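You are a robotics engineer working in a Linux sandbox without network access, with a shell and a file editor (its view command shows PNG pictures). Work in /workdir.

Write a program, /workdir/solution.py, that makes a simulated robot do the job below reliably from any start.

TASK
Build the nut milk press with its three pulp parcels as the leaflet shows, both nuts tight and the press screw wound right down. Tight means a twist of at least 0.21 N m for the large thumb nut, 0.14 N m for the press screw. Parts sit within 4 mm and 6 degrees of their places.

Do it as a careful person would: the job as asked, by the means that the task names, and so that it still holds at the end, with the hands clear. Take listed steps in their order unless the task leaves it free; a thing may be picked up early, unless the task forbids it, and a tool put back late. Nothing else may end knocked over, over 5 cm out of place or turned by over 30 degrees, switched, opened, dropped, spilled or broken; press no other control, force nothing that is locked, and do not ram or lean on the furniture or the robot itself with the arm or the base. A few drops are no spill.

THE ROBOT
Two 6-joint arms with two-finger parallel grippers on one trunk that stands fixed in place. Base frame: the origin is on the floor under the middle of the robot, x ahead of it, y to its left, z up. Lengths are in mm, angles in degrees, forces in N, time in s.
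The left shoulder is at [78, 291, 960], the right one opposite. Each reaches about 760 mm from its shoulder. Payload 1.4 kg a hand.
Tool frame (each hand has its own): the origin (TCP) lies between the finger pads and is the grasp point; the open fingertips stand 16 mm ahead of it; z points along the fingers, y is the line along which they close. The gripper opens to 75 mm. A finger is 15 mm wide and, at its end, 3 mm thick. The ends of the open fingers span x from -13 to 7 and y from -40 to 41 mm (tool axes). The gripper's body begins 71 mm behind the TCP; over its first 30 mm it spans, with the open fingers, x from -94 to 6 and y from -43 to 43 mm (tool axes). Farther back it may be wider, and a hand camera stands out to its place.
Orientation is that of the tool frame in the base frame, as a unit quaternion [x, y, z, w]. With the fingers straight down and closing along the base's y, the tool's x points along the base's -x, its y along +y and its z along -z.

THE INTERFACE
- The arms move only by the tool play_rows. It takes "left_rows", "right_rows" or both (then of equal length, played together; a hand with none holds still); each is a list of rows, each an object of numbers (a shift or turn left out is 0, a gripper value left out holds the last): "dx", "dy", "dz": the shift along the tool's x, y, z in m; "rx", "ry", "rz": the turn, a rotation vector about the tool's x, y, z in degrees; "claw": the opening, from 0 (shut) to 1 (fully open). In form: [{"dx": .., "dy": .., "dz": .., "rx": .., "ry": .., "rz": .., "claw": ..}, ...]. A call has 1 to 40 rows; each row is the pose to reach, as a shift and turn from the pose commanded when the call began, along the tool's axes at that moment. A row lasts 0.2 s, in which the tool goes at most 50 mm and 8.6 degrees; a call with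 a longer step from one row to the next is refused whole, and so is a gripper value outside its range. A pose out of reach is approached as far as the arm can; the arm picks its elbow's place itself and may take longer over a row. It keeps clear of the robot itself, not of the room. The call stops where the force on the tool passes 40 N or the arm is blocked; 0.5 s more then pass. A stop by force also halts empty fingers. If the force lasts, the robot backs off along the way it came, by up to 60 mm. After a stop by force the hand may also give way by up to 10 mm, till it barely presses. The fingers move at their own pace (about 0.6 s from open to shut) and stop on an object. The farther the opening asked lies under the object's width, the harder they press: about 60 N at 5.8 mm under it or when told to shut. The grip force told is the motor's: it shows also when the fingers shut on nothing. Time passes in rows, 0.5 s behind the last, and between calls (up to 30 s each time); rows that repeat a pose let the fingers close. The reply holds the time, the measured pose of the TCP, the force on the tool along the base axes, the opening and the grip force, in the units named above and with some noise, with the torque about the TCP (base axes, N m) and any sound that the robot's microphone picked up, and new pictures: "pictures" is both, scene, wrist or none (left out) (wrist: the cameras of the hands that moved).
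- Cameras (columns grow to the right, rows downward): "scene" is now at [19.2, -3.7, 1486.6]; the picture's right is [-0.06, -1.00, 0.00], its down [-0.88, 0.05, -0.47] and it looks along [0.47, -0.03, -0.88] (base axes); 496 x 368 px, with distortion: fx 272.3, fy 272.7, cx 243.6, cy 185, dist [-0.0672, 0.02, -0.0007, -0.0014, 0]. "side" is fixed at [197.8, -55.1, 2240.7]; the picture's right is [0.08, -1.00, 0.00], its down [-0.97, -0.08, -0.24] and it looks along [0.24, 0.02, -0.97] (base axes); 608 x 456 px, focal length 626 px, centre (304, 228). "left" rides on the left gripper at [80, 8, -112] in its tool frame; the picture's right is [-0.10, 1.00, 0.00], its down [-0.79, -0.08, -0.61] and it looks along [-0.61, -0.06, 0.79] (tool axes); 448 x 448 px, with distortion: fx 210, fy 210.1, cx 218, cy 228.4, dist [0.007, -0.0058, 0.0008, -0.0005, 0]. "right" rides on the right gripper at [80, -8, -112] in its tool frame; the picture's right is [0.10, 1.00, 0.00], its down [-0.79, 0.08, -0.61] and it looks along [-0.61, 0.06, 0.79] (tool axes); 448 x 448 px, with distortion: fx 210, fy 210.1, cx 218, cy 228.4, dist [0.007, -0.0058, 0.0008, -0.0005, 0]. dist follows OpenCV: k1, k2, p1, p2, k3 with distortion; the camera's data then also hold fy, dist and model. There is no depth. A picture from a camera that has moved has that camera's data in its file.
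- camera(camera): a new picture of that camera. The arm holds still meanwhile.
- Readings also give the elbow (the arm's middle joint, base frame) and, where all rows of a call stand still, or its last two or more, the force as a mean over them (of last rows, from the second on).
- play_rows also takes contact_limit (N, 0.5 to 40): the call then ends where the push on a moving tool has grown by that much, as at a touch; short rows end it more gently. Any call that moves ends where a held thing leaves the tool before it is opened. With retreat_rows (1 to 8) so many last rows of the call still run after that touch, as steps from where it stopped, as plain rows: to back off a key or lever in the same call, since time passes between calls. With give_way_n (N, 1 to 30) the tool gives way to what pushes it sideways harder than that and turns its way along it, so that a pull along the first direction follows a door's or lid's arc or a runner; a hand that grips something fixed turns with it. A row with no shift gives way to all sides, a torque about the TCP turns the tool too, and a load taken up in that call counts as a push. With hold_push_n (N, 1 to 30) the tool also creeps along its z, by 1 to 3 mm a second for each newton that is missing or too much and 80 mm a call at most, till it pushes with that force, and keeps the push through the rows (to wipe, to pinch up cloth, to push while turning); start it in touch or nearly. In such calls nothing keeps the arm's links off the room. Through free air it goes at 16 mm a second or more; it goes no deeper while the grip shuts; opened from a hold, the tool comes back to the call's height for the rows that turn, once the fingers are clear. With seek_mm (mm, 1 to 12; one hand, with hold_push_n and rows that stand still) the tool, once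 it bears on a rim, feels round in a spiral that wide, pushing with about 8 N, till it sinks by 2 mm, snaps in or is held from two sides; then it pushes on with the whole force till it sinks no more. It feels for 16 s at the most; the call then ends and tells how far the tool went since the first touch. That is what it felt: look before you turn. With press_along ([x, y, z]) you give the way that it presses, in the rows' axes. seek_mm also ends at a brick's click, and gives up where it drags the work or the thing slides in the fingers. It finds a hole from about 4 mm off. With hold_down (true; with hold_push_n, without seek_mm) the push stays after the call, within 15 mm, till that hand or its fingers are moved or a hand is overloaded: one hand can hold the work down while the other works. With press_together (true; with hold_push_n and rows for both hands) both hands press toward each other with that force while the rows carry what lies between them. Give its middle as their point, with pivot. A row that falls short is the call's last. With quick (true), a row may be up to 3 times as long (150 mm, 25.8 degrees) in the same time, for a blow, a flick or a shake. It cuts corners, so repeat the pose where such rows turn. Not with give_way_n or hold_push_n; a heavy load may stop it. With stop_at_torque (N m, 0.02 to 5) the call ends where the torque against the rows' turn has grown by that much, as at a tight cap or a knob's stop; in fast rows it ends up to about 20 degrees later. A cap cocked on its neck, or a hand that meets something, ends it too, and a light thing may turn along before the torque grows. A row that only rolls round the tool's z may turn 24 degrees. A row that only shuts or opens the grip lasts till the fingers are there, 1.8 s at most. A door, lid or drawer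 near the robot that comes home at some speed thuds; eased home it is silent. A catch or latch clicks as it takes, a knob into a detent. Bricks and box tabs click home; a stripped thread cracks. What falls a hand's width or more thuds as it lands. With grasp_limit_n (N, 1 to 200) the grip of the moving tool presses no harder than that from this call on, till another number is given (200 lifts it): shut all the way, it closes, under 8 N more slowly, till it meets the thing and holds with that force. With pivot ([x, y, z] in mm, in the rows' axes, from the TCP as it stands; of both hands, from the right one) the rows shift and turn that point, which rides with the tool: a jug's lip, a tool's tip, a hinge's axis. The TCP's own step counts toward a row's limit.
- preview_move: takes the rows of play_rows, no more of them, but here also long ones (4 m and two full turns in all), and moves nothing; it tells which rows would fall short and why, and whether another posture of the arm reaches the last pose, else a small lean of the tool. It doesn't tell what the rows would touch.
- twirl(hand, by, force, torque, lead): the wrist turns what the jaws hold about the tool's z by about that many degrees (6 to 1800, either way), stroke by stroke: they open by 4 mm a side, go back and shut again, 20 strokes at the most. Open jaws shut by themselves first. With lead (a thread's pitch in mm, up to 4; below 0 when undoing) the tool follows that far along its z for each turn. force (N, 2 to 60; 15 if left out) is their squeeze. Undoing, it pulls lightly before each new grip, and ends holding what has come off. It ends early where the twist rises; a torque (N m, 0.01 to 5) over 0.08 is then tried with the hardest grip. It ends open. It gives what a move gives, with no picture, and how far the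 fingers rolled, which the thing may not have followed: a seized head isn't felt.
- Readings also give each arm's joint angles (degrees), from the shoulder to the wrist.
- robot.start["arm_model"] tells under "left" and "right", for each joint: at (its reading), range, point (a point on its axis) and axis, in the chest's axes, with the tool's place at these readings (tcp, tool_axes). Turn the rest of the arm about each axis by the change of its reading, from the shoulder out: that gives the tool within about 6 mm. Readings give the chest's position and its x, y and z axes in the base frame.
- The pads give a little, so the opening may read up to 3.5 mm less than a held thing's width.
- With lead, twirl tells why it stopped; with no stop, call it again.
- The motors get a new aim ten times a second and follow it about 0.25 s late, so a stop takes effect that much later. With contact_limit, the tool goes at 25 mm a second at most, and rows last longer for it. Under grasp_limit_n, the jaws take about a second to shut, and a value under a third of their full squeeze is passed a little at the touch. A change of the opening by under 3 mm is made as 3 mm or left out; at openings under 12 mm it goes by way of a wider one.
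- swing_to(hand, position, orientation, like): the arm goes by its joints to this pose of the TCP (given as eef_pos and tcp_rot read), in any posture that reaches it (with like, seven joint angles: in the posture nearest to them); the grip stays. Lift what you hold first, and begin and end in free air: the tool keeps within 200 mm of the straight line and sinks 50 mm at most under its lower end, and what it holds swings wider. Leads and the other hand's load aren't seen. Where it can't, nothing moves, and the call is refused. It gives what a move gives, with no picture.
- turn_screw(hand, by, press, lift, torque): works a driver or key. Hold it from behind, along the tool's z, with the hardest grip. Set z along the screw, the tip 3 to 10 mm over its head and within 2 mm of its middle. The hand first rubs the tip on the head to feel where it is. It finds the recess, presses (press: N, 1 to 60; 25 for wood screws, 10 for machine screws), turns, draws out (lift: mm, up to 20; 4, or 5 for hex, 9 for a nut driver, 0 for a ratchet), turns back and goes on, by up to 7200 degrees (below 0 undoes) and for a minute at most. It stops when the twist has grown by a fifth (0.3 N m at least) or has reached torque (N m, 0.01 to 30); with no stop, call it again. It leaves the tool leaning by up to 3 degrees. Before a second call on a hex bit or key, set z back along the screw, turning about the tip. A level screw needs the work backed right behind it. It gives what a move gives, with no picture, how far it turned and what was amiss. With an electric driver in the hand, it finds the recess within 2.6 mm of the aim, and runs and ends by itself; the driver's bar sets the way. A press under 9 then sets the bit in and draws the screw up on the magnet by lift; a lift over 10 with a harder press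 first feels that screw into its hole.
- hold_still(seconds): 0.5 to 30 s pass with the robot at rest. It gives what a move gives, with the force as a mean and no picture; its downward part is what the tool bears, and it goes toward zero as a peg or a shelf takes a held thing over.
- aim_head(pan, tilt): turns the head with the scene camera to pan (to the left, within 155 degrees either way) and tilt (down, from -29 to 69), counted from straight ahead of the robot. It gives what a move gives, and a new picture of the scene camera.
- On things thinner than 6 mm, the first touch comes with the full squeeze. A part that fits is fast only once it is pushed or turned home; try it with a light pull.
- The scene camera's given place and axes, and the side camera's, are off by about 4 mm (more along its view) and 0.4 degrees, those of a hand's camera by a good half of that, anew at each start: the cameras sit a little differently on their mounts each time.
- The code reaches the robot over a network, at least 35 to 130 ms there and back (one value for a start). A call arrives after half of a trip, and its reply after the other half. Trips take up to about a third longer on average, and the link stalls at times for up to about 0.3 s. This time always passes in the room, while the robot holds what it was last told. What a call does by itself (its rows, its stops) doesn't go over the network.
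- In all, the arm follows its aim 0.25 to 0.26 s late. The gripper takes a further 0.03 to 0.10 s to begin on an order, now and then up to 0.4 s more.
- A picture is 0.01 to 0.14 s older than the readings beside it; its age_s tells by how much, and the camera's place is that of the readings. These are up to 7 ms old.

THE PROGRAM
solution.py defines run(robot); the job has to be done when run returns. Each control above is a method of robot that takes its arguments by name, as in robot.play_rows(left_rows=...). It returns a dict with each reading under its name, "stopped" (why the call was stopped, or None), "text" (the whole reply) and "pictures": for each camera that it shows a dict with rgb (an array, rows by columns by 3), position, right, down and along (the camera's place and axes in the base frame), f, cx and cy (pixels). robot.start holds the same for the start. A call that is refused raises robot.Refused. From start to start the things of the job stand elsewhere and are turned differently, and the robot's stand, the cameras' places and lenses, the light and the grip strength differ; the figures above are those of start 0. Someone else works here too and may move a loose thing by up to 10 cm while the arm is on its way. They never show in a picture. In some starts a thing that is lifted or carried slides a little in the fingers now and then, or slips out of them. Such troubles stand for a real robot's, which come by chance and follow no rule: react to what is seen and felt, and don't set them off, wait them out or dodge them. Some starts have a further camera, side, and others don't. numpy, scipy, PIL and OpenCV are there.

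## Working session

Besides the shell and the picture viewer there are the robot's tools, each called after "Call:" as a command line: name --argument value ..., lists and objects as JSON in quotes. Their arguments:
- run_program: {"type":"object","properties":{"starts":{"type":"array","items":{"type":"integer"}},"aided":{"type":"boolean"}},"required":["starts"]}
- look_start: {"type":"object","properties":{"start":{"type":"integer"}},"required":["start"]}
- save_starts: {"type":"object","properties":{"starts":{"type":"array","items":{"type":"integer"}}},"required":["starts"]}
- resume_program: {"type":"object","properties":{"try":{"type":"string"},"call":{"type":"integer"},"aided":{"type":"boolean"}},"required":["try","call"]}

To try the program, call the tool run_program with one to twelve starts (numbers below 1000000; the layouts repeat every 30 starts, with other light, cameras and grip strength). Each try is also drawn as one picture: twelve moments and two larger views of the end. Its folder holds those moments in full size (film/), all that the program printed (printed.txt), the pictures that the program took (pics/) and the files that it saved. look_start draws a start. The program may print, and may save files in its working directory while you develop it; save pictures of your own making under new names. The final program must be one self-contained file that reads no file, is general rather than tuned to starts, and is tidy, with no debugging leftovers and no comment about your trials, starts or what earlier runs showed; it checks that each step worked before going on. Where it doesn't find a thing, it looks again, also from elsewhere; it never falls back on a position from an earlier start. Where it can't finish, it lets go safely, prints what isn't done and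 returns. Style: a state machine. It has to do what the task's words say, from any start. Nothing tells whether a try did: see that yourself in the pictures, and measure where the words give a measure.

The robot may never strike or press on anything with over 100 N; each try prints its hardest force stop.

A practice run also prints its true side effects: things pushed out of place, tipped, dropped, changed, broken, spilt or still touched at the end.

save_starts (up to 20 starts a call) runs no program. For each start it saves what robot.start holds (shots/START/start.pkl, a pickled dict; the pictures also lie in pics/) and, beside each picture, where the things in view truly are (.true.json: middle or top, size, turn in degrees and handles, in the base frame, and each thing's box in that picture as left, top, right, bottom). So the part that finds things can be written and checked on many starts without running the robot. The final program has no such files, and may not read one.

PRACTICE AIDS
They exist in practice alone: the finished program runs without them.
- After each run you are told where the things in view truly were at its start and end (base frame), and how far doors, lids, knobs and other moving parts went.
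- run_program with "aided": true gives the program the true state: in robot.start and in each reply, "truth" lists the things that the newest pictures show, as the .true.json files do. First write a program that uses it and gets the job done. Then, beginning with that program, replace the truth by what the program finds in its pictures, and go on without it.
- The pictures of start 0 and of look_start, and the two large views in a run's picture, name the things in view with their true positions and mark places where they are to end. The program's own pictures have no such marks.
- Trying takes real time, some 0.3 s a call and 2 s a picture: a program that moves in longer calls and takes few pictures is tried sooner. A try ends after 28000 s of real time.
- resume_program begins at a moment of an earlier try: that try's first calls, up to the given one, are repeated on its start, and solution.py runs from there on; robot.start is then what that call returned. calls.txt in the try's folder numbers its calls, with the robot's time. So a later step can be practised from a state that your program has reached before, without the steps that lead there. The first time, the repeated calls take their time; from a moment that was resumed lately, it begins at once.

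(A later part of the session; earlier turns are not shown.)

```bash
cd /workdir; cat src/d_wfind.py src/e_world.py
```

```text
# ------------------------------------------------------------------ finding parts by colour and outline

class Look:
    """How many there are of a part, its outline at some height, and its tint against the table's."""

    def __init__(self, count, length, width, height, tint, spread):
        self.count, self.length, self.width, self.height = count, length, width, height
        self.tint, self.spread = np.float32(tint), np.float32(spread)


BEECH = (0.38, 0.67, 0.06), (0.4, 0.2, 0.07)
WALNUT = (-0.25, 0.55, -0.01), (0.35, 0.2, 0.06)
BRASS = (-0.1, 1.2, 0.3), (0.7, 0.5, 0.12)
STEEL = (0.55, 0.1, 0.01), (0.5, 0.12, 0.06)
LOOKS = {                               # large ones first; a width of 0 stands for a round part
    'base': Look(1, 240, 195, 20, (0, 0.81, 0.06), (0.6, 0.2, 0.08)),
    'rack': Look(2, 226, 56, 6, *BEECH),
    'board': Look(1, 226, 56, 8, *WALNUT),
    'bar': Look(1, 232, 34, 10, (0.04, 0.08, 0.28), (0.4, 0.15, 0.1)),
    'short rack': Look(1, 128, 56, 7, *BEECH),
    'parcel': Look(3, 100, 52, 12, (0.8, 0.16, 0.02), (0.22, 0.12, 0.06)),
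    'pan': Look(1, 140, 96, 8, (0.43, 0.17, 0.04), (0.25, 0.1, 0.05)),
    'sieve': Look(1, 57, 0, 15, *BRASS),
    'cup': Look(1, 55, 0, 18, *STEEL),
    'block': Look(1, 36, 0, 10, (0.15, 0.8, -0.26), (0.45, 0.35, 0.1)),
    'screw': Look(1, 46, 0, 43, *WALNUT),
    'holder': Look(1, 38, 0, 18, (0.3, 0.72, 0.06), (0.5, 0.2, 0.07)),
    'nut': Look(2, 30, 0, 10, *BRASS),
    'collar': Look(2, 22, 0, 5, *STEEL),
}


class Chart:
    """A view redrawn from above, as lightness, warmth and greenness against those of the table."""
    CELL, CORNER, CELLS = 2.5, np.array([170.0, -600.0]), (330, 640)
    GRID = CORNER + CELL * np.stack(np.meshgrid(*map(np.arange, CELLS), indexing='ij'), 2).reshape(-1, 2)
    AXES = np.float32([[1 / 3, 1, -0.5], [1 / 3, 0, 1], [1 / 3, -1, -0.5]])

    def __init__(self, view, table=None):
        self.view, self.tints = view, np.log(view.smooth + 6) @ self.AXES
        tints, seen = self.layer(0)
        middle = (np.abs(self.GRID - (500, 200)) < (230, 500)).all(1).reshape(self.CELLS)
        grey = seen & (middle if table is None else table) & (np.abs(tints[..., 1:] - (0.07, 0.02)) < (0.25, 0.08)).all(2)
        self.usable = grey.sum() > 300
        if self.usable:
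            self.tints -= np.percentile(tints[grey], 40, axis=0).astype(np.float32)
            for _ in range(3):
                weight = np.exp(-0.5 * np.square(self.tints / np.float32([0.16, 0.09, 0.05])).sum(2)) * view.free
                sums = cv2.resize(np.dstack([self.tints * weight[..., None], weight]), None, fx=0.125, fy=0.125, interpolation=cv2.INTER_AREA)
                sums = cv2.resize(cv2.GaussianBlur(sums, (0, 0), 2.5), weight.shape[::-1])
                self.tints -= sums[..., :3] / (sums[..., 3:] + 0.03)

    def layer(self, height):
        uv = self.view.pixels(np.c_[self.GRID, np.full(len(self.GRID), TABLE + height)]).reshape(*self.CELLS, 2).astype(np.float32)
        return cv2.remap(self.tints, uv, None, cv2.INTER_LINEAR), self.view.shows(uv)

    @classmethod
    def cell(cls, xy):
        return tuple(np.clip(np.round((xy - cls.CORNER) / cls.CELL), 0, np.subtract(cls.CELLS, 1)).astype(int).T)

    @staticmethod
    def bare(tints):
        lightness = np.where(tints[..., 0] > 0, 0.13, 0.3)
        return np.exp(-0.5 * ((tints[..., 0] / lightness) ** 2 + (tints[..., 1] / 0.12) ** 2 + (tints[..., 2] / 0.06) ** 2))

    def table(self):
        """The free cells of the table's top, and the outline of those that the leaflet covers."""
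        tints, seen = self.layer(0)
        bare, spans = (self.bare(tints) > 0.6) & seen, []
        i, j = self.cell(np.array([550.0, 200.0]))
        for share, middle in ((bare[:, j - 200:j + 220].mean(1), i), (bare[i - 80:i + 100].mean(0), j)):
            off = np.nonzero(np.r_[0, cv2.dilate(share, np.ones((5, 1))).ravel()[1:-1], 0] < 0.07)[0]
            spans.append(slice(off[off < middle - 40].max() + 3, off[off > middle + 100].min() - 2))
        top = np.zeros(self.CELLS, np.uint8)
        top[tuple(spans)] = 1
        white = cv2.morphologyEx(top * (self.likeness(LOOKS['parcel'], tints) > 0.4), cv2.MORPH_OPEN, np.ones((2, 2)))
        outline = max(cv2.findContours(white, cv2.RETR_EXTERNAL, cv2.CHAIN_APPROX_SIMPLE)[0], key=cv2.contourArea)
        leaflet = [cv2.convexHull(outline)] if cv2.contourArea(outline) * self.CELL ** 2 > 8000 else []
        cv2.fillPoly(top, leaflet, 0)
        return top > 0, [self.CORNER + self.CELL * hull[:, 0, ::-1] for hull in leaflet]

    @staticmethod
    def likeness(look, tints):
        return np.exp(-0.5 * np.square((tints - look.tint) / look.spread).sum(-1))

    def stencil(self, look, yaw):
        """Weights that average over a part's outline, and against that over a band round it."""
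        n = int((np.hypot(look.length, look.width) / 2 + 16) / self.CELL)
        x, y = np.moveaxis(np.abs(np.stack(np.mgrid[-n:n + 1, -n:n + 1], 2) * self.CELL @ rot('z', yaw)[:2, :2]), 2, 0)
        out = np.maximum(x - look.length / 2, y - look.width / 2) if look.width else np.hypot(x, y) - look.length / 2
        inside, band = np.clip(0.5 - out / 3, 0, 1), (out > 4) & (out < 13)
        return np.float32(inside / inside.sum() - band / band.sum()) / 2

    def candidates(self, kind, allowed, taken):
        """Scores (1 at best) and poses at which the part may lie, the best first."""
        look = LOOKS[kind]
        tints, seen = self.layer(look.height)
        like, bare = self.likeness(look, tints), self.bare(tints)
        vote = np.float32((like - bare) / (like + bare + 0.06) * seen)
        for corners in taken:
            eye = self.view.T[:3, 3]
            xy = eye[:2] + (corners - eye)[:, :2] * ((eye[2] - TABLE - look.height) / np.maximum(eye[2] - corners[:, 2:], 20))
            cv2.fillConvexPoly(vote, cv2.convexHull(np.int32((xy - self.CORNER) / self.CELL + 0.5)[:, ::-1].copy()), -0.4)
        yaws = np.arange(0, 180, 180 if not look.width else 5 if look.length > 200 else 10)
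        scores = np.array([cv2.filter2D(vote, -1, self.stencil(look, yaw), borderType=cv2.BORDER_CONSTANT) for yaw in yaws])
        score = scores.max(0) * allowed
        peaks = (score > 0.3) & (score == cv2.dilate(score, np.ones((2 * int((look.width or look.length) / 2 / self.CELL) + 1,) * 2)))
        found = []
        for i, j in sorted(np.argwhere(peaks), key=lambda peak: -score[tuple(peak)])[:look.count + 4]:
            T = flat(*(self.CORNER + self.CELL * np.array([i, j])), TABLE, yaws[scores[:, i, j].argmax()])
            found.append((score[i, j] * self.tint_fit(kind, T) ** 0.5, T))
        return found

    def tint_fit(self, kind, T):
        """How well the colour at T suits the part (0 to 1)."""
        look = LOOKS[kind]
        x, y = np.mgrid[-1:1:9j, -1:1:9j].reshape(2, -1) * 0.42
        inside = np.hypot(x, y) < 0.45
        uv = self.view.pixels(apply(T, np.c_[x * look.length, y * (look.width or look.length), 0 * x + look.height][inside]))
        tints = cv2.remap(self.tints, uv[None].astype(np.float32), None, cv2.INTER_LINEAR)[0][self.view.shows(uv)]
        return np.percentile(self.likeness(look, tints) * (1 - self.bare(tints)), 70) if len(tints) else 0.0


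def settle(view, kind, T, blockers):
    """Lays a part's edges on those in the picture; gives how well they match, and the pose."""
    shape = SHAPES[kind]
    prior = np.diag(np.square(np.array([5, 5, 0.01, 0.01, 0.01, 3 if shape.period else 0.01]) * (1.8 if kind == 'base' else 1)))
    for spread in (None, 1.6, 1.2, 0.9, 0.8):
        edges = Edges(view, shape, T, [(shape, T)] + blockers)
        if len(edges) < 8:
            return 0, T
        uv, _, moves = edges.linearise(inv(view.T) @ T)
        if spread is None:
            T = T @ twist(best_shift(view, uv, edges.normals, moves, prior))
        else:
            offsets, trust = edges.match(uv, spread)
            T = T @ twist(np.linalg.solve(np.linalg.inv(prior) + moves.T @ (moves * trust[:, None]), moves.T @ (trust * offsets)))
    return trust.mean(), T


# ------------------------------------------------------------------ what is known of the scene

LYING = np.array([1.0, 1.0, 0.02, 0.01, 0.01, 1.0])        # how a thing on the table may be off, per mm or degree


class Thing:
    """A part. T is its pose in the room, or in the tool's frame while an arm holds it."""

    def __init__(self, kind, T, slots):
        self.kind, self.shape, self.T, self.slots = kind, SHAPES[kind], T, slots
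        self.arm = None
        self.lost = False              # it is not where it was last seen
        self.fitted = False            # it has its place on the press
        self.quality = None            # how well its edges matched in the newest picture; None if not in view

    @property
    def place(self):
        return self.arm.pose @ self.T if self.arm else self.T


class World:
    """One Kalman filter over the poses of all things and the errors of the arms, fed with edges in pictures."""
    POINTS_PER_THING = 40

    def __init__(self):
        self.things, self.table = [], None
        self.near_edge, self.wall, self.leaflet = None, 720.0, []
        self.cov = np.zeros((0, 0))

    def allot(self, sigmas):
        n = len(self.cov)
        self.cov = np.pad(self.cov, (0, len(sigmas)))
        slots = slice(n, n + len(sigmas))
        self.forget(slots, sigmas)
        return slots

    def forget(self, slots, sigmas):
        self.cov[slots] = self.cov[:, slots] = 0
        self.cov[slots, slots] = np.diag(np.square(sigmas))

    def add(self, kind, T, doubt):
        thing = Thing(kind, T, self.allot(np.ones(6)))
        self.things.append(thing)
        self.put(thing, T, LYING * doubt)
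        return thing

    def put(self, thing, T, sigmas, arm=None):
        thing.T, thing.arm, thing.lost = T, arm, False
        self.forget(thing.slots, np.multiply(sigmas, [1, 1, 1, 1, 1, 1 if thing.shape.period else 1e-3]))

    def doubt(self, things, sigmas):
        """Allows for a shift and turn that these things have made together with the first of them."""
        spread = np.zeros((len(self.cov), 6))
        for thing in things:
            link = inv(thing.T) @ things[0].T
            for k in range(6):
                spread[thing.slots, k] = untwist(link @ twist(np.eye(6)[k] * 0.01) @ inv(link)) * 100 * sigmas[k]
        self.cov += spread @ spread.T

    def of_kind(self, kind):
        return [thing for thing in self.things if thing.kind == kind]

    @property
    def known(self):
        return [thing for thing in self.things if not thing.lost]

    def missing(self, kind):
        return LOOKS[kind].count - sum(thing.kind == kind for thing in self.known)

    @property
    def base(self):
        return self.of_kind('base')[0]

    @property
    def press(self):
        return [self.base] + [thing for thing in self.things if thing.fitted]

    def search(self, view, head=False):
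        """Looks in a picture for the things that are lost or not yet found."""
        if not any(map(self.missing, LOOKS)):
            return
        chart = Chart(view, self.table)
        if not chart.usable:
            return
        if self.table is None:
            self.table, self.leaflet = chart.table()
            top = Chart.GRID[self.table.ravel()]
            self.near_edge, self.wall = top[:, 0].min(), top[:, 1].max() + 4
        for oblong in (True, False):
            blockers, found = [(thing.shape, thing.place) for thing in self.known], []
            taken = [piece for shape, T in blockers for piece in shape.pieces(T)]
            for kind, look in LOOKS.items():
                for score, T in chart.candidates(kind, self.table, taken) if self.missing(kind) and bool(look.width) == oblong else ():
                    yaws = {'base': (0, 90, 180, 270), 'pan': (0, 180)}.get(kind, (0,)) if score > 0.35 else ()
                    found += [(score * quality ** 2, kind, U) for quality, U in
                              (settle(view, kind, T @ flat(0, 0, 0, yaw), blockers) for yaw in yaws)]
            for merit, kind, T in sorted(found, key=lambda each: -each[0]):
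                if merit > (0.3 if kind == 'collar' else 0.25) and self.missing(kind) and self.vacant(kind, T):
                    self.found(kind, T, 9 if head else 5).merit = merit

    def found(self, kind, T, slack):
        """Enters a find. One that is within slack of where a lost thing was only confirms that."""
        lost = [thing for thing in self.of_kind(kind) if thing.lost]
        thing = min(lost, key=lambda thing: gap(thing.T, T)[0]) if lost else self.add(kind, T, 1)
        turn = wrap(yaw_of(T) - yaw_of(thing.T), thing.shape.period) if thing.shape.period else 0
        if not lost or gap(thing.T, T)[0] > slack or abs(turn) > slack * 0.7:
            self.move(thing, flat(*T[:2, 3], TABLE, yaw_of(thing.T) + turn), 2.5)
        thing.lost = False
        return thing

    def move(self, thing, T, doubt):
        """Sets a thing anew on the table; the base takes the fitted parts along."""
        group, motion = self.press if thing.kind == 'base' else [thing], T @ inv(thing.T)
        for each in group:
            self.put(each, motion @ each.T, LYING * 0.4)
        self.doubt(group, LYING * [doubt, doubt, 1, 1, 1, doubt / 2 * bool(thing.shape.period)])

    def vacant(self, kind, T):
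        outline = SHAPES[kind].footprint(T)
        return all(cv2.intersectConvexConvex(outline, thing.shape.footprint(thing.T))[0] < 0.15 * cv2.contourArea(outline)
                   for thing in self.known if not (thing.arm or thing.fitted) and {kind, thing.kind} != {'screw', 'holder'})

    def correct(self, change, arm):
        for thing in self.things:
            thing.T = thing.T @ twist(change[thing.slots])
        for each in arm.both:
            each.errors += change[each.slots]

    def edges(self, view, arm, things):
        places = {thing: view.T @ inv(arm.mount) @ thing.T if thing.arm is arm else thing.place for thing in self.known}
        blockers = [(thing.shape, T) for thing, T in places.items()]
        found = {}
        for thing in things:
            edges = Edges(view, thing.shape, places[thing], blockers)
            if len(edges) >= max(8, 0.06 * len(thing.shape.points) * min(1, edges.scale)) and thing.shape.size[0] * edges.scale > 9:
                found[thing] = edges
        return found

    def observe(self, view, arm, q):
        """Fits all things in a picture that the arm's camera took at the joint angles q."""
        for thing in self.things:
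            thing.quality = None
            if not thing.arm:
                self.cov[thing.slots, thing.slots] += np.diag(np.square(LYING * [0.1, 0.1, 1, 1, 1, 0.04]))
        arm.age_errors(q)
        camera = np.zeros((6, len(self.cov)))
        camera[:, arm.slots] = arm.camera_derivatives(q)
        things = [thing for thing in self.known if thing.arm in (None, arm)]
        total = np.zeros(len(self.cov))

        def step(change):
            self.correct(change, arm)
            total[:] += change
            view.T = arm.true_pose(q) @ arm.mount

        def rows(thing, edges):
            uv, by_camera, by_thing = edges.linearise(inv(arm.mount if thing.arm else view.T) @ thing.T)
            moves = (by_camera * (not thing.arm)) @ camera
            moves[:, thing.slots] = by_thing
            return uv, moves

        step(total * 0)
        seen = self.edges(view, arm, things)
        standing = [thing for thing in seen if not thing.arm]
        if standing:
            lines = [seen[thing].linearise(inv(view.T) @ thing.T) for thing in standing]
            spread = camera @ self.cov @ camera.T
            turn = best_shift(view, np.vstack([line[0] for line in lines]), np.vstack([seen[t].normals for t in standing]),
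                              np.vstack([line[1] for line in lines]), spread)
            step(self.cov @ camera.T @ np.linalg.solve(spread, turn))
        for spread in (3, 2.2, None, 2, 1.4, 1.1, 0.9, 0.8, 0.8):
            if spread in (3, None, 1.4):
                seen = self.edges(view, arm, things)
            if spread is None:
                for thing, edges in seen.items():
                    uv, moves = rows(thing, edges)
                    own, shift = self.cov[thing.slots, thing.slots], np.zeros(len(total))
                    if thing.arm or not thing.fitted:
                        shift[thing.slots] = best_shift(view, uv, edges.normals, moves[:, thing.slots], own * 0.6)
                        step(shift)
                continue
            info, pull = np.zeros_like(self.cov), np.zeros(len(total))
            for thing, edges in seen.items():
                uv, moves = rows(thing, edges)
                offsets, trust = edges.match(uv, spread)
                thing.quality = trust.mean()
                noise = (0.55 / edges.scale) ** 2 + (0.3 * edges.scale) ** 2 + (0.4 * spread) ** 2
                share = min(1, self.POINTS_PER_THING * np.sqrt(thing.shape.size[0] / 100) / len(edges))
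                weights = trust * share * np.clip((thing.quality - 0.25) / 0.2, 0, 1) / noise
                used = np.r_[arm.slots, thing.slots]
                info[np.ix_(used, used)] += moves[:, used].T @ (moves[:, used] * weights[:, None])
                pull += moves.T @ (weights * offsets)
            after = np.linalg.solve(np.eye(len(total)) + self.cov @ info, self.cov)
            step(after @ (pull + info @ total) - total)
        self.cov = (after + after.T) / 2
```

```bash
cd /workdir; cat src/f_arm.py src/g_plan.py
```

```text
# ------------------------------------------------------------------ moving an arm

class Trouble(Exception):
    """A step didn't work; it may be tried again."""


class Arm:
    """Drives one arm by its joints, making up for their friction and for the errors of their readings."""
    # Errors: the arm's foot, the joints' zeros, their give under load, the tool, and what is left at the present pose.
    PRIOR = np.array([3, 3, 3, 0.4, 0.4, 0.4, 1, 1.2, 1.2, 1.6, 1.6, 1.6, 0.01, 0.12, 0.15, 0.8, 0.8, 0.3,
                      1, 1, 1, 0.4, 0.4, 0.4, 0.8, 0.8, 0.8, 0.25, 0.25, 0.25])
    PULSE_GAIN = np.array([1.0, 1.2, 1.3, 0.7, 0.7, 0.6])

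    def __init__(self, robot, world, name):
        self.robot, self.world, self.name = robot, world, name
        self.side = 1 if name == 'left' else -1
        self.root = np.array([60.0, 300.0 * self.side, 960.0])
        self.mount, self.calibrated = camera_mount(self.side), False
        self.errors, self.slots = np.zeros(len(self.PRIOR)), world.allot(self.PRIOR)
        self.both = [self]
        self.friction, self.sag = FRICTION.copy(), SAG.copy()
        self.threshold = np.tile(1.5 * FRICTION, (2, 1))
        self.held, self.grasp, self.q = None, None, np.zeros(6)
        self.read(robot.start)
        self.aim, self.last_seen_from = self.q.copy(), self.q.copy()

    def station(self, reach, heading, height, tilt=0.0, roll=0.0):
        """A tool pose given from the arm's foot; heading and roll count outward."""
        heading *= self.side
        return tool(np.r_[self.root[:2] + reach * rot('z', heading)[:2, 0], height], heading, tilt, roll * self.side)

    def read(self, reply):
        r = reply[self.name + '_joint angles']
        q = np.array([-self.side * r[0], r[1], r[3], r[4], self.side * (r[5] - 90), -self.side * r[6]])
        J = np.radians(jacobian(self.root, q)[:3] * 1000)
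        miss = reply[self.name + '_eef_pos'] - forward(self.root, q)[:3, 3]
        q += J.T @ np.linalg.solve(J @ J.T + 4 * np.eye(3), miss)
        self.q = np.clip(self.q, q - PLAY, q + PLAY)
        self.opening = reply[self.name + '_opening']
        self.reply = reply

    # -- the true pose

    def true_pose(self, q, errors=None):
        e = self.errors if errors is None else errors
        T, points, axes = chain(self.root, q)
        centres = np.array([(points[1] + points[2]) / 2, (points[2] + points[3]) / 2, points[4], apply(T, np.array([-44, 0, -90.0]))])
        weights = np.array([0.0137, 0.0098, 0.0069, 0.0069]) * (np.arange(6)[:, None] < (2, 3, 5, 6))
        levers = weights @ centres - weights.sum(1)[:, None] * points
        load = levers[:, 0] * axes[:, 1] - levers[:, 1] * axes[:, 0]
        bent = forward(np.zeros(3), q + e[6:12] + e[12:18] * load)
        return shifted(twist(e[:6]) @ bent @ twist(e[18:24] + e[24:]), self.root)

    def camera_derivatives(self, q):
        back = inv(self.true_pose(q) @ self.mount)
        return np.array([untwist(back @ self.true_pose(q, self.errors + 0.01 * unit) @ self.mount) * 100
                         for unit in np.eye(len(self.errors))]).T

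    def age_errors(self, q):
        """What the error model left over at the last picture holds the less, the farther the arm has gone since."""
        keep = 0.9 * np.exp(-np.linalg.norm(q - self.last_seen_from) / 40)
        self.last_seen_from = q
        local, cov = slice(self.slots.stop - 6, self.slots.stop), self.world.cov
        self.errors[-6:] *= keep
        cov[local] *= keep
        cov[:, local] *= keep
        cov[local, local] += np.diag(self.PRIOR[-6:] ** 2 * (1 - keep ** 2))

    @property
    def pose(self):
        return self.true_pose(self.q)

    def solve(self, T, margin=0.0, rounds=2):
        """The readings at which the tool truly is at T; None if it can't get there."""
        q = inverse(self.root, T)
        for share in (0.02, 0.05):
            if q is None:
                q = inverse(self.root, shifted(T, share * (self.root - T[:3, 3])))
        if not within_limits(q, -8):
            return None
        for _ in range(rounds):
            q = inverse(self.root, T @ inv(self.true_pose(q)) @ forward(self.root, q))
            if q is None:
                return None
        return q if within_limits(q, margin) else None

    # -- rows

    def rows(self, aims, claw=None):
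        back = inv(forward(self.root, self.aim))
        rows = []
        for aim in aims:
            step = untwist(back @ forward(self.root, aim)) * (0.001, 0.001, 0.001, 1, 1, 1)
            rows.append(dict(zip(('dx', 'dy', 'dz', 'rx', 'ry', 'rz'), step.tolist())))
            if claw is not None:
                rows[-1]['claw'] = float(np.clip(claw / 75, 0, 1))
        return rows

    def send(self, aims, claw=None, **options):
        """Gives the motors these aims, one for each row."""
        steps, last = [], self.aim
        for aim in np.clip(aims, JOINT_LOW - (1.5, 1.5, 8, 1.5, 1.5, 1.5), JOINT_HIGH + 1.5):
            distance, angle = gap(forward(self.root, last), forward(self.root, aim))
            n = int(max(distance / 46, angle / 8)) + 1
            steps += [last + (aim - last) * (i + 1) / n for i in range(n)]
            last = aim
        for i in range(0, len(steps), 40):
            part = steps[i:i + 40]
            self.read(self.robot.play_rows(**{self.name + '_rows': self.rows(part, claw)}, **options))
            self.aim = part[-1]
            if self.reply['stopped'] or any('out of reach' in key for key in self.reply):
                self.aim = self.balance(self.q)
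                raise Trouble(f'the {self.name} arm was stopped: {self.reply["stopped"]}')

    def jump(self, q):
        """Goes to q in free air by an absolute command, after which the motors' aim is known."""
        T = forward(self.root, q)
        self.read(self.robot.swing_to(hand=self.name, position=T[:3, 3].tolist(), orientation=quaternion(T[:3, :3]).tolist()))
        self.aim = q.copy()

    def push(self, force, q=None):
        """How much further the aims must lie for the tool to exert this force (N, room axes)."""
        return jacobian(self.root, self.q if q is None else q)[:3].T @ force / STIFFNESS

    def balance(self, q):
        """The aims that hold the arm and its load at q without leaning on the friction."""
        return q + self.sag + (self.push((0, 0, PARTS[self.held.kind].weight), q) if self.held else 0)

    def lead(self, goals):
        """Aims that make the joints pass through the goals in spite of their friction, and each joint's last way."""
        at, aim, way, aims = self.q, self.aim, np.zeros(6), []
        for goal in goals:
            moves = np.abs(goal - at) > STILL + PLAY
            way = np.where(moves, np.sign(goal - at), way)
            aim = np.where(moves, self.balance(goal) + way * self.friction, aim)
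            at = np.where(moves, goal, at)
            aims.append(aim)
        return aims, way

    def follow(self, goals, claw=None, free=False, **options):
        """Passes through the goals. Where it ends in free air, what it misses by refines friction and sag."""
        aims, way = self.lead(goals)
        travelled = np.abs(goals[-1] - goals[max(0, len(goals) - 6)]) > 1
        self.send(aims + aims[-1:], claw, **options)
        if free:
            miss = np.clip(goals[-1] - self.q, -0.8, 0.8) * travelled
            self.sag += 0.12 * miss
            self.friction = np.clip(self.friction + 0.12 * miss * way, 0.5 * FRICTION, 1.7 * FRICTION)

    def relax(self, claw=None, rows=1, **options):
        """Puts every aim in the middle of its joint's friction, so that nothing creeps or presses."""
        self.send([self.balance(self.q)] * rows, claw, **options)

    def grip(self, opening, **options):
        """Moves the fingers alone and waits for them."""
        self.send([self.aim], opening, **options)
        for _ in range(4):
            before = self.opening
            self.send([self.aim])
            if abs(self.opening - before) < 0.5:
                break

    def pulse(self, change):
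        """Moves joints by less than they slip when pulled steadily."""
        before, middle, way = self.q, self.balance(self.q), (change > 0).astype(int)
        moves = np.abs(change) > STILL
        size = moves * np.sign(change) * (self.threshold[way, range(6)] + np.abs(change) / self.PULSE_GAIN)
        self.send([middle + size, middle + moves * change])
        missing = np.clip((change - (self.q - before)) * np.sign(change), -0.5, 0.3) / self.PULSE_GAIN
        self.threshold[way, range(6)] += 0.6 * moves * missing
        self.threshold = np.clip(self.threshold, FRICTION, 2.5 * FRICTION)

    def trim(self, T, tolerance):
        """Works the tool into the pose T by pulses."""
        goal, misses = self.solve(T), []
        for _ in range(4):
            misses.append(gap(self.pose, T)[0])
            if goal is None or gap(self.pose, T)[0] < tolerance:
                break
            self.pulse(goal - self.q)
        trace('     trim', np.array(misses), gap(self.pose, T)[0])

    def pace(self, corners, speed=1.0):
        """Rows along straight stretches of joint space, easing out at the end."""
        dense = [corners[0]]
        for a, b in zip(corners, corners[1:]):
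            n = int(np.abs(b - a).max() / 4) + 1
            dense += [a + (b - a) * (i + 1) / n for i in range(n)]
        poses = [forward(self.root, q) for q in dense]
        times = np.cumsum([0] + [max(np.max(np.divide(gap(A, B), (40, 7))), 1e-6) / speed for A, B in zip(poses, poses[1:])])
        n = int(times[-1]) + 2
        share = np.r_[0.4, np.ones(n - 2), 0.5, 0.15]
        moments = np.cumsum(share) / share.sum() * times[-1]
        return list(np.array([np.interp(moments, times, column) for column in np.array(dense).T]).T)

    def line(self, T, speed=0.4):
        """Rows along the straight line from the tool's pose to T."""
        start = self.pose
        n = int(np.max(np.divide(gap(start, T), (10, 3)))) + 1
        corners = [self.solve(between(start, T, (i + 1) / n)) for i in range(n)]
        if any(q is None for q in corners):
            raise Trouble(f'the {self.name} arm does not reach along a line')
        return self.pace([self.q] + corners, speed)

    # -- looking

    def view(self):
        """A new picture of the hand's camera, with the hand blanked out."""
        view = View(self.robot.camera(camera=self.name)['pictures'][self.name])
        view.q, view.opening = self.q, self.opening
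        return view

    def take_in(self, view):
        pieces = finger_pieces(view.opening) + [box_corners(box) + (0, 0, 6) for box in PALM]
        view.blank([apply(inv(self.mount), piece) for piece in pieces], 2)
        self.world.observe(view, self, view.q)
        return view

    def look(self):
        return self.take_in(self.view())

    def find_mount(self, views):
        """Finds the camera's place on the hand from the open fingers, which are the same in all these views."""
        view = views[0]
        shared = view.smooth
        view.smooth = np.median([each.smooth for each in views], axis=0).astype(np.float32)
        prior, shift = np.diag([2.0, 2.0, 2.5, 0.15, 0.15, 0.15]) ** 2, np.zeros(6)
        for spread in (None, 2, 1.5, 1.2, 1, 0.8, 0.8):
            view.T = camera_mount(self.side) @ twist(shift)
            edges = Edges(view, finger_outline(view.opening), np.eye(4), masked=False)
            uv, moves, _ = edges.linearise(inv(view.T))
            if spread is None:
                shift = best_shift(view, uv, edges.normals, moves, prior)
            else:
                offsets, trust = edges.match(uv, spread)
                shift = np.linalg.solve(np.linalg.inv(prior) + moves.T @ (moves * trust[:, None]),
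                                        moves.T @ (trust * (offsets + moves @ shift)))
        self.mount, self.calibrated, view.smooth = camera_mount(self.side) @ twist(shift), True, shared


# ------------------------------------------------------------------ keeping clear, and choosing grasps

class Hold:
    """A way to pinch a part: at (x, y), the jaws moving across the given directions, the tips down to low."""

    def __init__(self, x, y, directions, width, low, high, cost=0.0, final=True):
        self.x, self.y, self.directions, self.width, self.low, self.high = x, y, directions, width, low, high
        self.cost, self.final = cost, final        # final: good enough for setting it on the press


class Part:
    def __init__(self, weight, squeeze, holds):
        self.weight, self.squeeze, self.holds = weight, squeeze, holds


def along(places, width, low, high):
    return [Hold(x, 0, [0], width, low, high, abs(x) / 2, abs(x) <= 40) for x in sorted({*places, *np.negative(places)})]


def around(width, low, high):
    return [Hold(0, 0, [0], width, low, high)]


PARTS = {
    'cup': Part(0.4, 20, around(55, 20, 36)),
    'sieve': Part(0.4, 20, around(57, 13, 24)),
    'pan': Part(1.5, 200, [Hold(0, -62, [90, 270], 20, 1, 11)]
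                + [Hold(x, y, [90, 270], 2, 4, 17, 30, False) for x in (-69, 69) for y in (-30, 0, 30)]
                + [Hold(x, y, [0, 180], 2, 4, 17, 30, False) for x in (-40, 40) for y in (-47, 47)]),
    'short rack': Part(0.4, 200, along([0, 15, 22, 30, 50], 56, 2, 10)),
    'parcel': Part(0.6, 5, along([0, 10, 18, 25], 52, 2.5, 16)),
    'rack': Part(0.5, 200, along([0, 10, 20, 35, 60, 85], 56, 0.5, 8)),
    'board': Part(1.0, 200, along([0, 10, 20, 35, 60, 85], 56, 1, 11) + [Hold(0, 0, range(0, 180, 15), 45, 11, 16, 45, False)]),
    'block': Part(0.2, 30, around(36, 7, 16)),
    'bar': Part(1.5, 200, along([0, 20, 40, 70], 34, 2, 14)),
    'collar': Part(0.2, 30, around(22, 1, 8)),
    'nut': Part(0.5, 30, around(30, 5.5, 15)),
    'screw': Part(0.5, 30, around(44, 36, 50)),
}
TILTS = (0, 8, -8, 15, -15, 22, -22, 30, -30, 38, 45, 50, 55)


class Grasp:
    """The tool's pose in a part's frame, leaning about the line along which the jaws close."""

    def __init__(self, hold, direction, tilt):
        self.hold, self.tilt = hold, tilt
        self.opening = min(72, hold.width + 22)
        self.cost = hold.cost + abs(tilt) / 3 + (tilt / 10) ** 2
        R = tool((0, 0, 0), direction, tilt)[:3, :3]
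        pad = R @ (-1.5, 0, 16 - (hold.high - hold.low) / 2)
        lowest = min((R @ (x, 0, 16))[2] for x in FINGER[0, 1:3])
        self.T = pose(R, (hold.x - pad[0], hold.y - pad[1], hold.low - lowest))


GRASPS = {kind: sorted((Grasp(hold, direction, tilt) for hold in part.holds for direction in hold.directions for tilt in TILTS),
                       key=lambda grasp: grasp.cost) for kind, part in PARTS.items()}


def turns(kind, T):
    """The poses that look the same as T."""
    return [T @ flat(0, 0, 0, yaw) for yaw in np.arange(0, 360, SHAPES[kind].period or 15)]


def grid_in(box, step):
    axes = [np.linspace(low, high, int((high - low) / step) + 2) for low, high in box]
    points = np.array(np.meshgrid(*axes)).reshape(3, -1).T
    return points[((points == box[:, 0]) | (points == box[:, 1])).any(1)]


def finger_points():
    points = []
    for z in np.r_[16:-20:-3, -20:-68:-6]:
        x0, x1, thick = (np.interp(-z, -FINGER[:, 0], column) for column in FINGER[:, 1:].T)
        points += [(x, y, z) for x in np.linspace(x0, x1, int((x1 - x0) / 7) + 2) for y in np.linspace(0, thick, int(thick / 12) + 2)]
    return np.array(points)


# Room to keep beside and under the fingers, the hand and the axis of the arm.
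TIGHT = (2, -1), (4, 3), (36, 34)
EASY = (2, -1), (12, 8), (36, 34)
NARROW = (4, 6), (4, 5), (36, 34)
ROOMY = (12, 14), (14, 14), (46, 46)


class Obstacles:
    """Height maps of the scene, widened by several margins."""
    CELL, CORNER, CELLS = 2.0, np.array([-300.0, -1000.0]), (700, 1050)
    FINGER = finger_points()
    CAMERA = grid_in(np.array([[-12, 12], [-12, 12], [-22, 2]], float), 11)
    PALM = np.vstack([grid_in(PALM[0], 10), grid_in(np.array([[-10, 70], [-8, 8], [-130, -118]], float), 10)])

    def __init__(self, world, without=(), extra=()):
        self.wall = world.wall
        self.prisms = [(box_corners([(-300, 135), (-450, 450), (0,)])[:, :2], 895.0),
                       (box_corners([(-300, 1100), (self.wall, 1100), (0,)])[:, :2], 2000.0)]
        self.prisms += [(outline, TABLE + 330) for outline in world.leaflet]
        for shape, T in [(thing.shape, thing.T) for thing in world.known if not thing.arm and thing not in without] + list(extra):
            self.prisms += [(corners[:, :2], corners[:, 2].max()) for corners in shape.pieces(T)]
        self.prisms.sort(key=lambda prism: prism[1])
        self.maps = {}

    def heights(self, points, margin):
        if margin not in self.maps:
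            heights = self.maps[margin] = np.full(self.CELLS, TABLE, np.float32)
            for outline, top in self.prisms:
                hull = cv2.convexHull(np.round((outline - self.CORNER)[:, ::-1] / self.CELL * 16).astype(np.int32))
                cv2.fillConvexPoly(heights, hull, float(top), shift=4)
                cv2.polylines(heights, [hull], True, float(top), max(1, int(2 * margin / self.CELL)), shift=4)
        i = np.clip(np.round((points[:, :2] - self.CORNER) / self.CELL), 0, np.subtract(self.CELLS, 1)).astype(int)
        return self.maps[margin][i[:, 0], i[:, 1]]

    def above(self, points, margin, clearance):
        return (points[:, 2] >= self.heights(points, margin) + clearance).all()

    def allow(self, arm, q, opening, margins=TIGHT, load=None, T=None):
        """Whether fingers, hand, forearm and load are clear at q."""
        T = arm.true_pose(q) if T is None else T
        half = self.FINGER + (0, opening / 2, 0)
        if not self.above(apply(T, np.vstack([half, half * (1, -1, 1)])), *margins[0]):
            return False
        if not self.above(apply(T, np.vstack([self.PALM, apply(arm.mount, self.CAMERA)])), *margins[1]):
            return False
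        if load and not self.above(apply(T @ load.T, load.shape.points[::2]), *margins[0]):
            return False
        _, points, axes = chain(arm.root, q)
        balls = [points[2] + (points[3] - points[2]) * share for share in np.linspace(0, 1, 8)]
        balls += [points[4], points[4] - 58 * axes[4], apply(T, np.array([-44, 0, -128.0]))]
        return points[3:, 1].max() < self.wall - 95 and self.above(np.array(balls), *margins[2])


def strain(q):
    """A cost that grows near the joints' limits."""
    room = np.minimum(q - JOINT_LOW, JOINT_HIGH - q)
    return np.sum(np.maximum(0, (5, 5, 20, 8, 12, 16) - room) ** 2) / 20 + abs(q[5]) / 30 + abs(q[4]) / 10


def best_pose(arm, obstacles, grasp, places, rise, snug=False):
    """The cost and the best of these poses of a part at which the arm can hold it so and lift it straight up."""
    found = []
    for T in places:
        q = inverse(arm.root, T @ grasp.T)
        if within_limits(q, -3):
            found.append((strain(q), T))
    opening, best = grasp.hold.width + 10 if snug else grasp.opening, None
    for _, T in sorted(found, key=lambda each: each[0]):
        q, high = (arm.solve(raised(T @ grasp.T, height), 1.5, rounds=1) for height in (0, rise))
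        if q is not None and high is not None:
            cost = max(strain(q), strain(high) / 2)
            if obstacles.allow(arm, q, opening, EASY, T=T @ grasp.T):
                return cost, T
            if not best and obstacles.allow(arm, q, opening, T=T @ grasp.T):
                best = cost + 25, T
    return best


def route(arm, obstacles, goal, opening):
    """Corners in joint space that lead to the goal: up from both ends, swung and drawn in as far as needed, and across."""
    tucked = inverse(arm.root, tool(arm.root + (290, 0, 85), 0, 12))

    def passable(a, b):
        n = int(np.max(np.abs(b - a) / (2, 2, 3, 5, 6, 8))) + 1
        return all(obstacles.allow(arm, a + (b - a) * i / n, opening, margins, arm.held) for i in range(n + 1))

    def exits(q):
        climb, found = [q], []
        while len(climb) < 13 and (top := arm.solve(raised(arm.true_pose(q), 20 * len(climb)), rounds=1)) is not None:
            climb.append(top)
        for n in sorted({*range(0, len(climb), 2), len(climb) - 1}):
            for swing in swings:
                path = climb[:n + 1] + [climb[n] + (swing, 0, 0, 0, 0, 0)]
                inner = last = climb[n]
                for share in (0, 0.3, 0.6, 1):
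                    last, inner = inner, path[-1] + share * (tucked - path[-1]) * (0, 1, 1, 1, 1, 0)
                    if not passable(last, inner):
                        break
                    found.append((20 * n + 300 * share + 10 * abs(swing), path + [inner]))
        return found

    for margins, swings in ((ROOMY, [0]), (ROOMY, [-12, 0, 12]), (NARROW, [-12, 0, 12])):
        if passable(arm.q, goal):
            return [arm.q, goal]
        outs, backs = exits(arm.q), exits(goal)
        for _, out, back in sorted(((a + b, out, back) for a, out in outs for b, back in backs), key=lambda pair: pair[0]):
            if passable(out[-1], back[-1]):
                return out + back[::-1]
    raise Trouble(f'no way for the {arm.name} arm')


def options(arm, obstacles, grasps, places, rise, snug=False, most=None):
    """The cheapest of these grasps with which the arm holds a part at one of the places, as {grasp: (cost, place)}."""
    found = {}
    if min(np.linalg.norm(T[:2, 3] - arm.root[:2]) for T in places) < 790:
        for grasp in grasps:
            best = best_pose(arm, obstacles, grasp, places, rise, snug)
            if best:
                found[grasp] = (grasp.cost + best[0], best[1])
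                if len(found) == most:
                    break
    return dict(sorted(found.items(), key=lambda item: item[1][0]))


def covered(outlines):
    """The cells of the chart that lie within these convex outlines."""
    mask = np.zeros(Chart.CELLS, np.uint8)
    for outline in outlines:
        cv2.fillConvexPoly(mask, np.int32((outline - Chart.CORNER)[:, ::-1] / Chart.CELL * 16), 1, shift=4)
    return mask > 0


def distances(free):
    return cv2.distanceTransform(np.uint8(free), cv2.DIST_L2, 5) * Chart.CELL


class Floor:
    """How far each spot of the table is from the nearest thing, kept outline or edge."""

    def __init__(self, world, without=(), kept=()):
        outlines = [thing.shape.footprint(thing.T) for thing in world.things if not thing.arm and thing not in without]
        self.room = distances(np.pad(world.table & ~covered(outlines + list(kept)), 1))[1:-1, 1:-1]

    def spots(self, kind):
        """Free places for a part, and the least and the mean room round each."""
        shape = SHAPES[kind]
        xy = np.mgrid[200:760:14, -420:860:14].reshape(2, -1).T
        xy = xy[self.room[Chart.cell(xy)] > shape.size[:2].min() / 2 + 14]
        places = np.array([flat(x, y, TABLE, yaw) for x, y in xy for yaw in range(0, int(shape.period) or 1, 15)]).reshape(-1, 4, 4)
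        outline = shape.outline
        points = np.einsum('nij,kj->nki', places[:, :2, :2], np.c_[outline.real, outline.imag]) + places[:, None, :2, 3]
        room = self.room[Chart.cell(points.reshape(-1, 2))].reshape(len(places), len(outline))
        free = room.min(1) > 17
        return places[free], room[free].min(1), room[free].mean(1)
```

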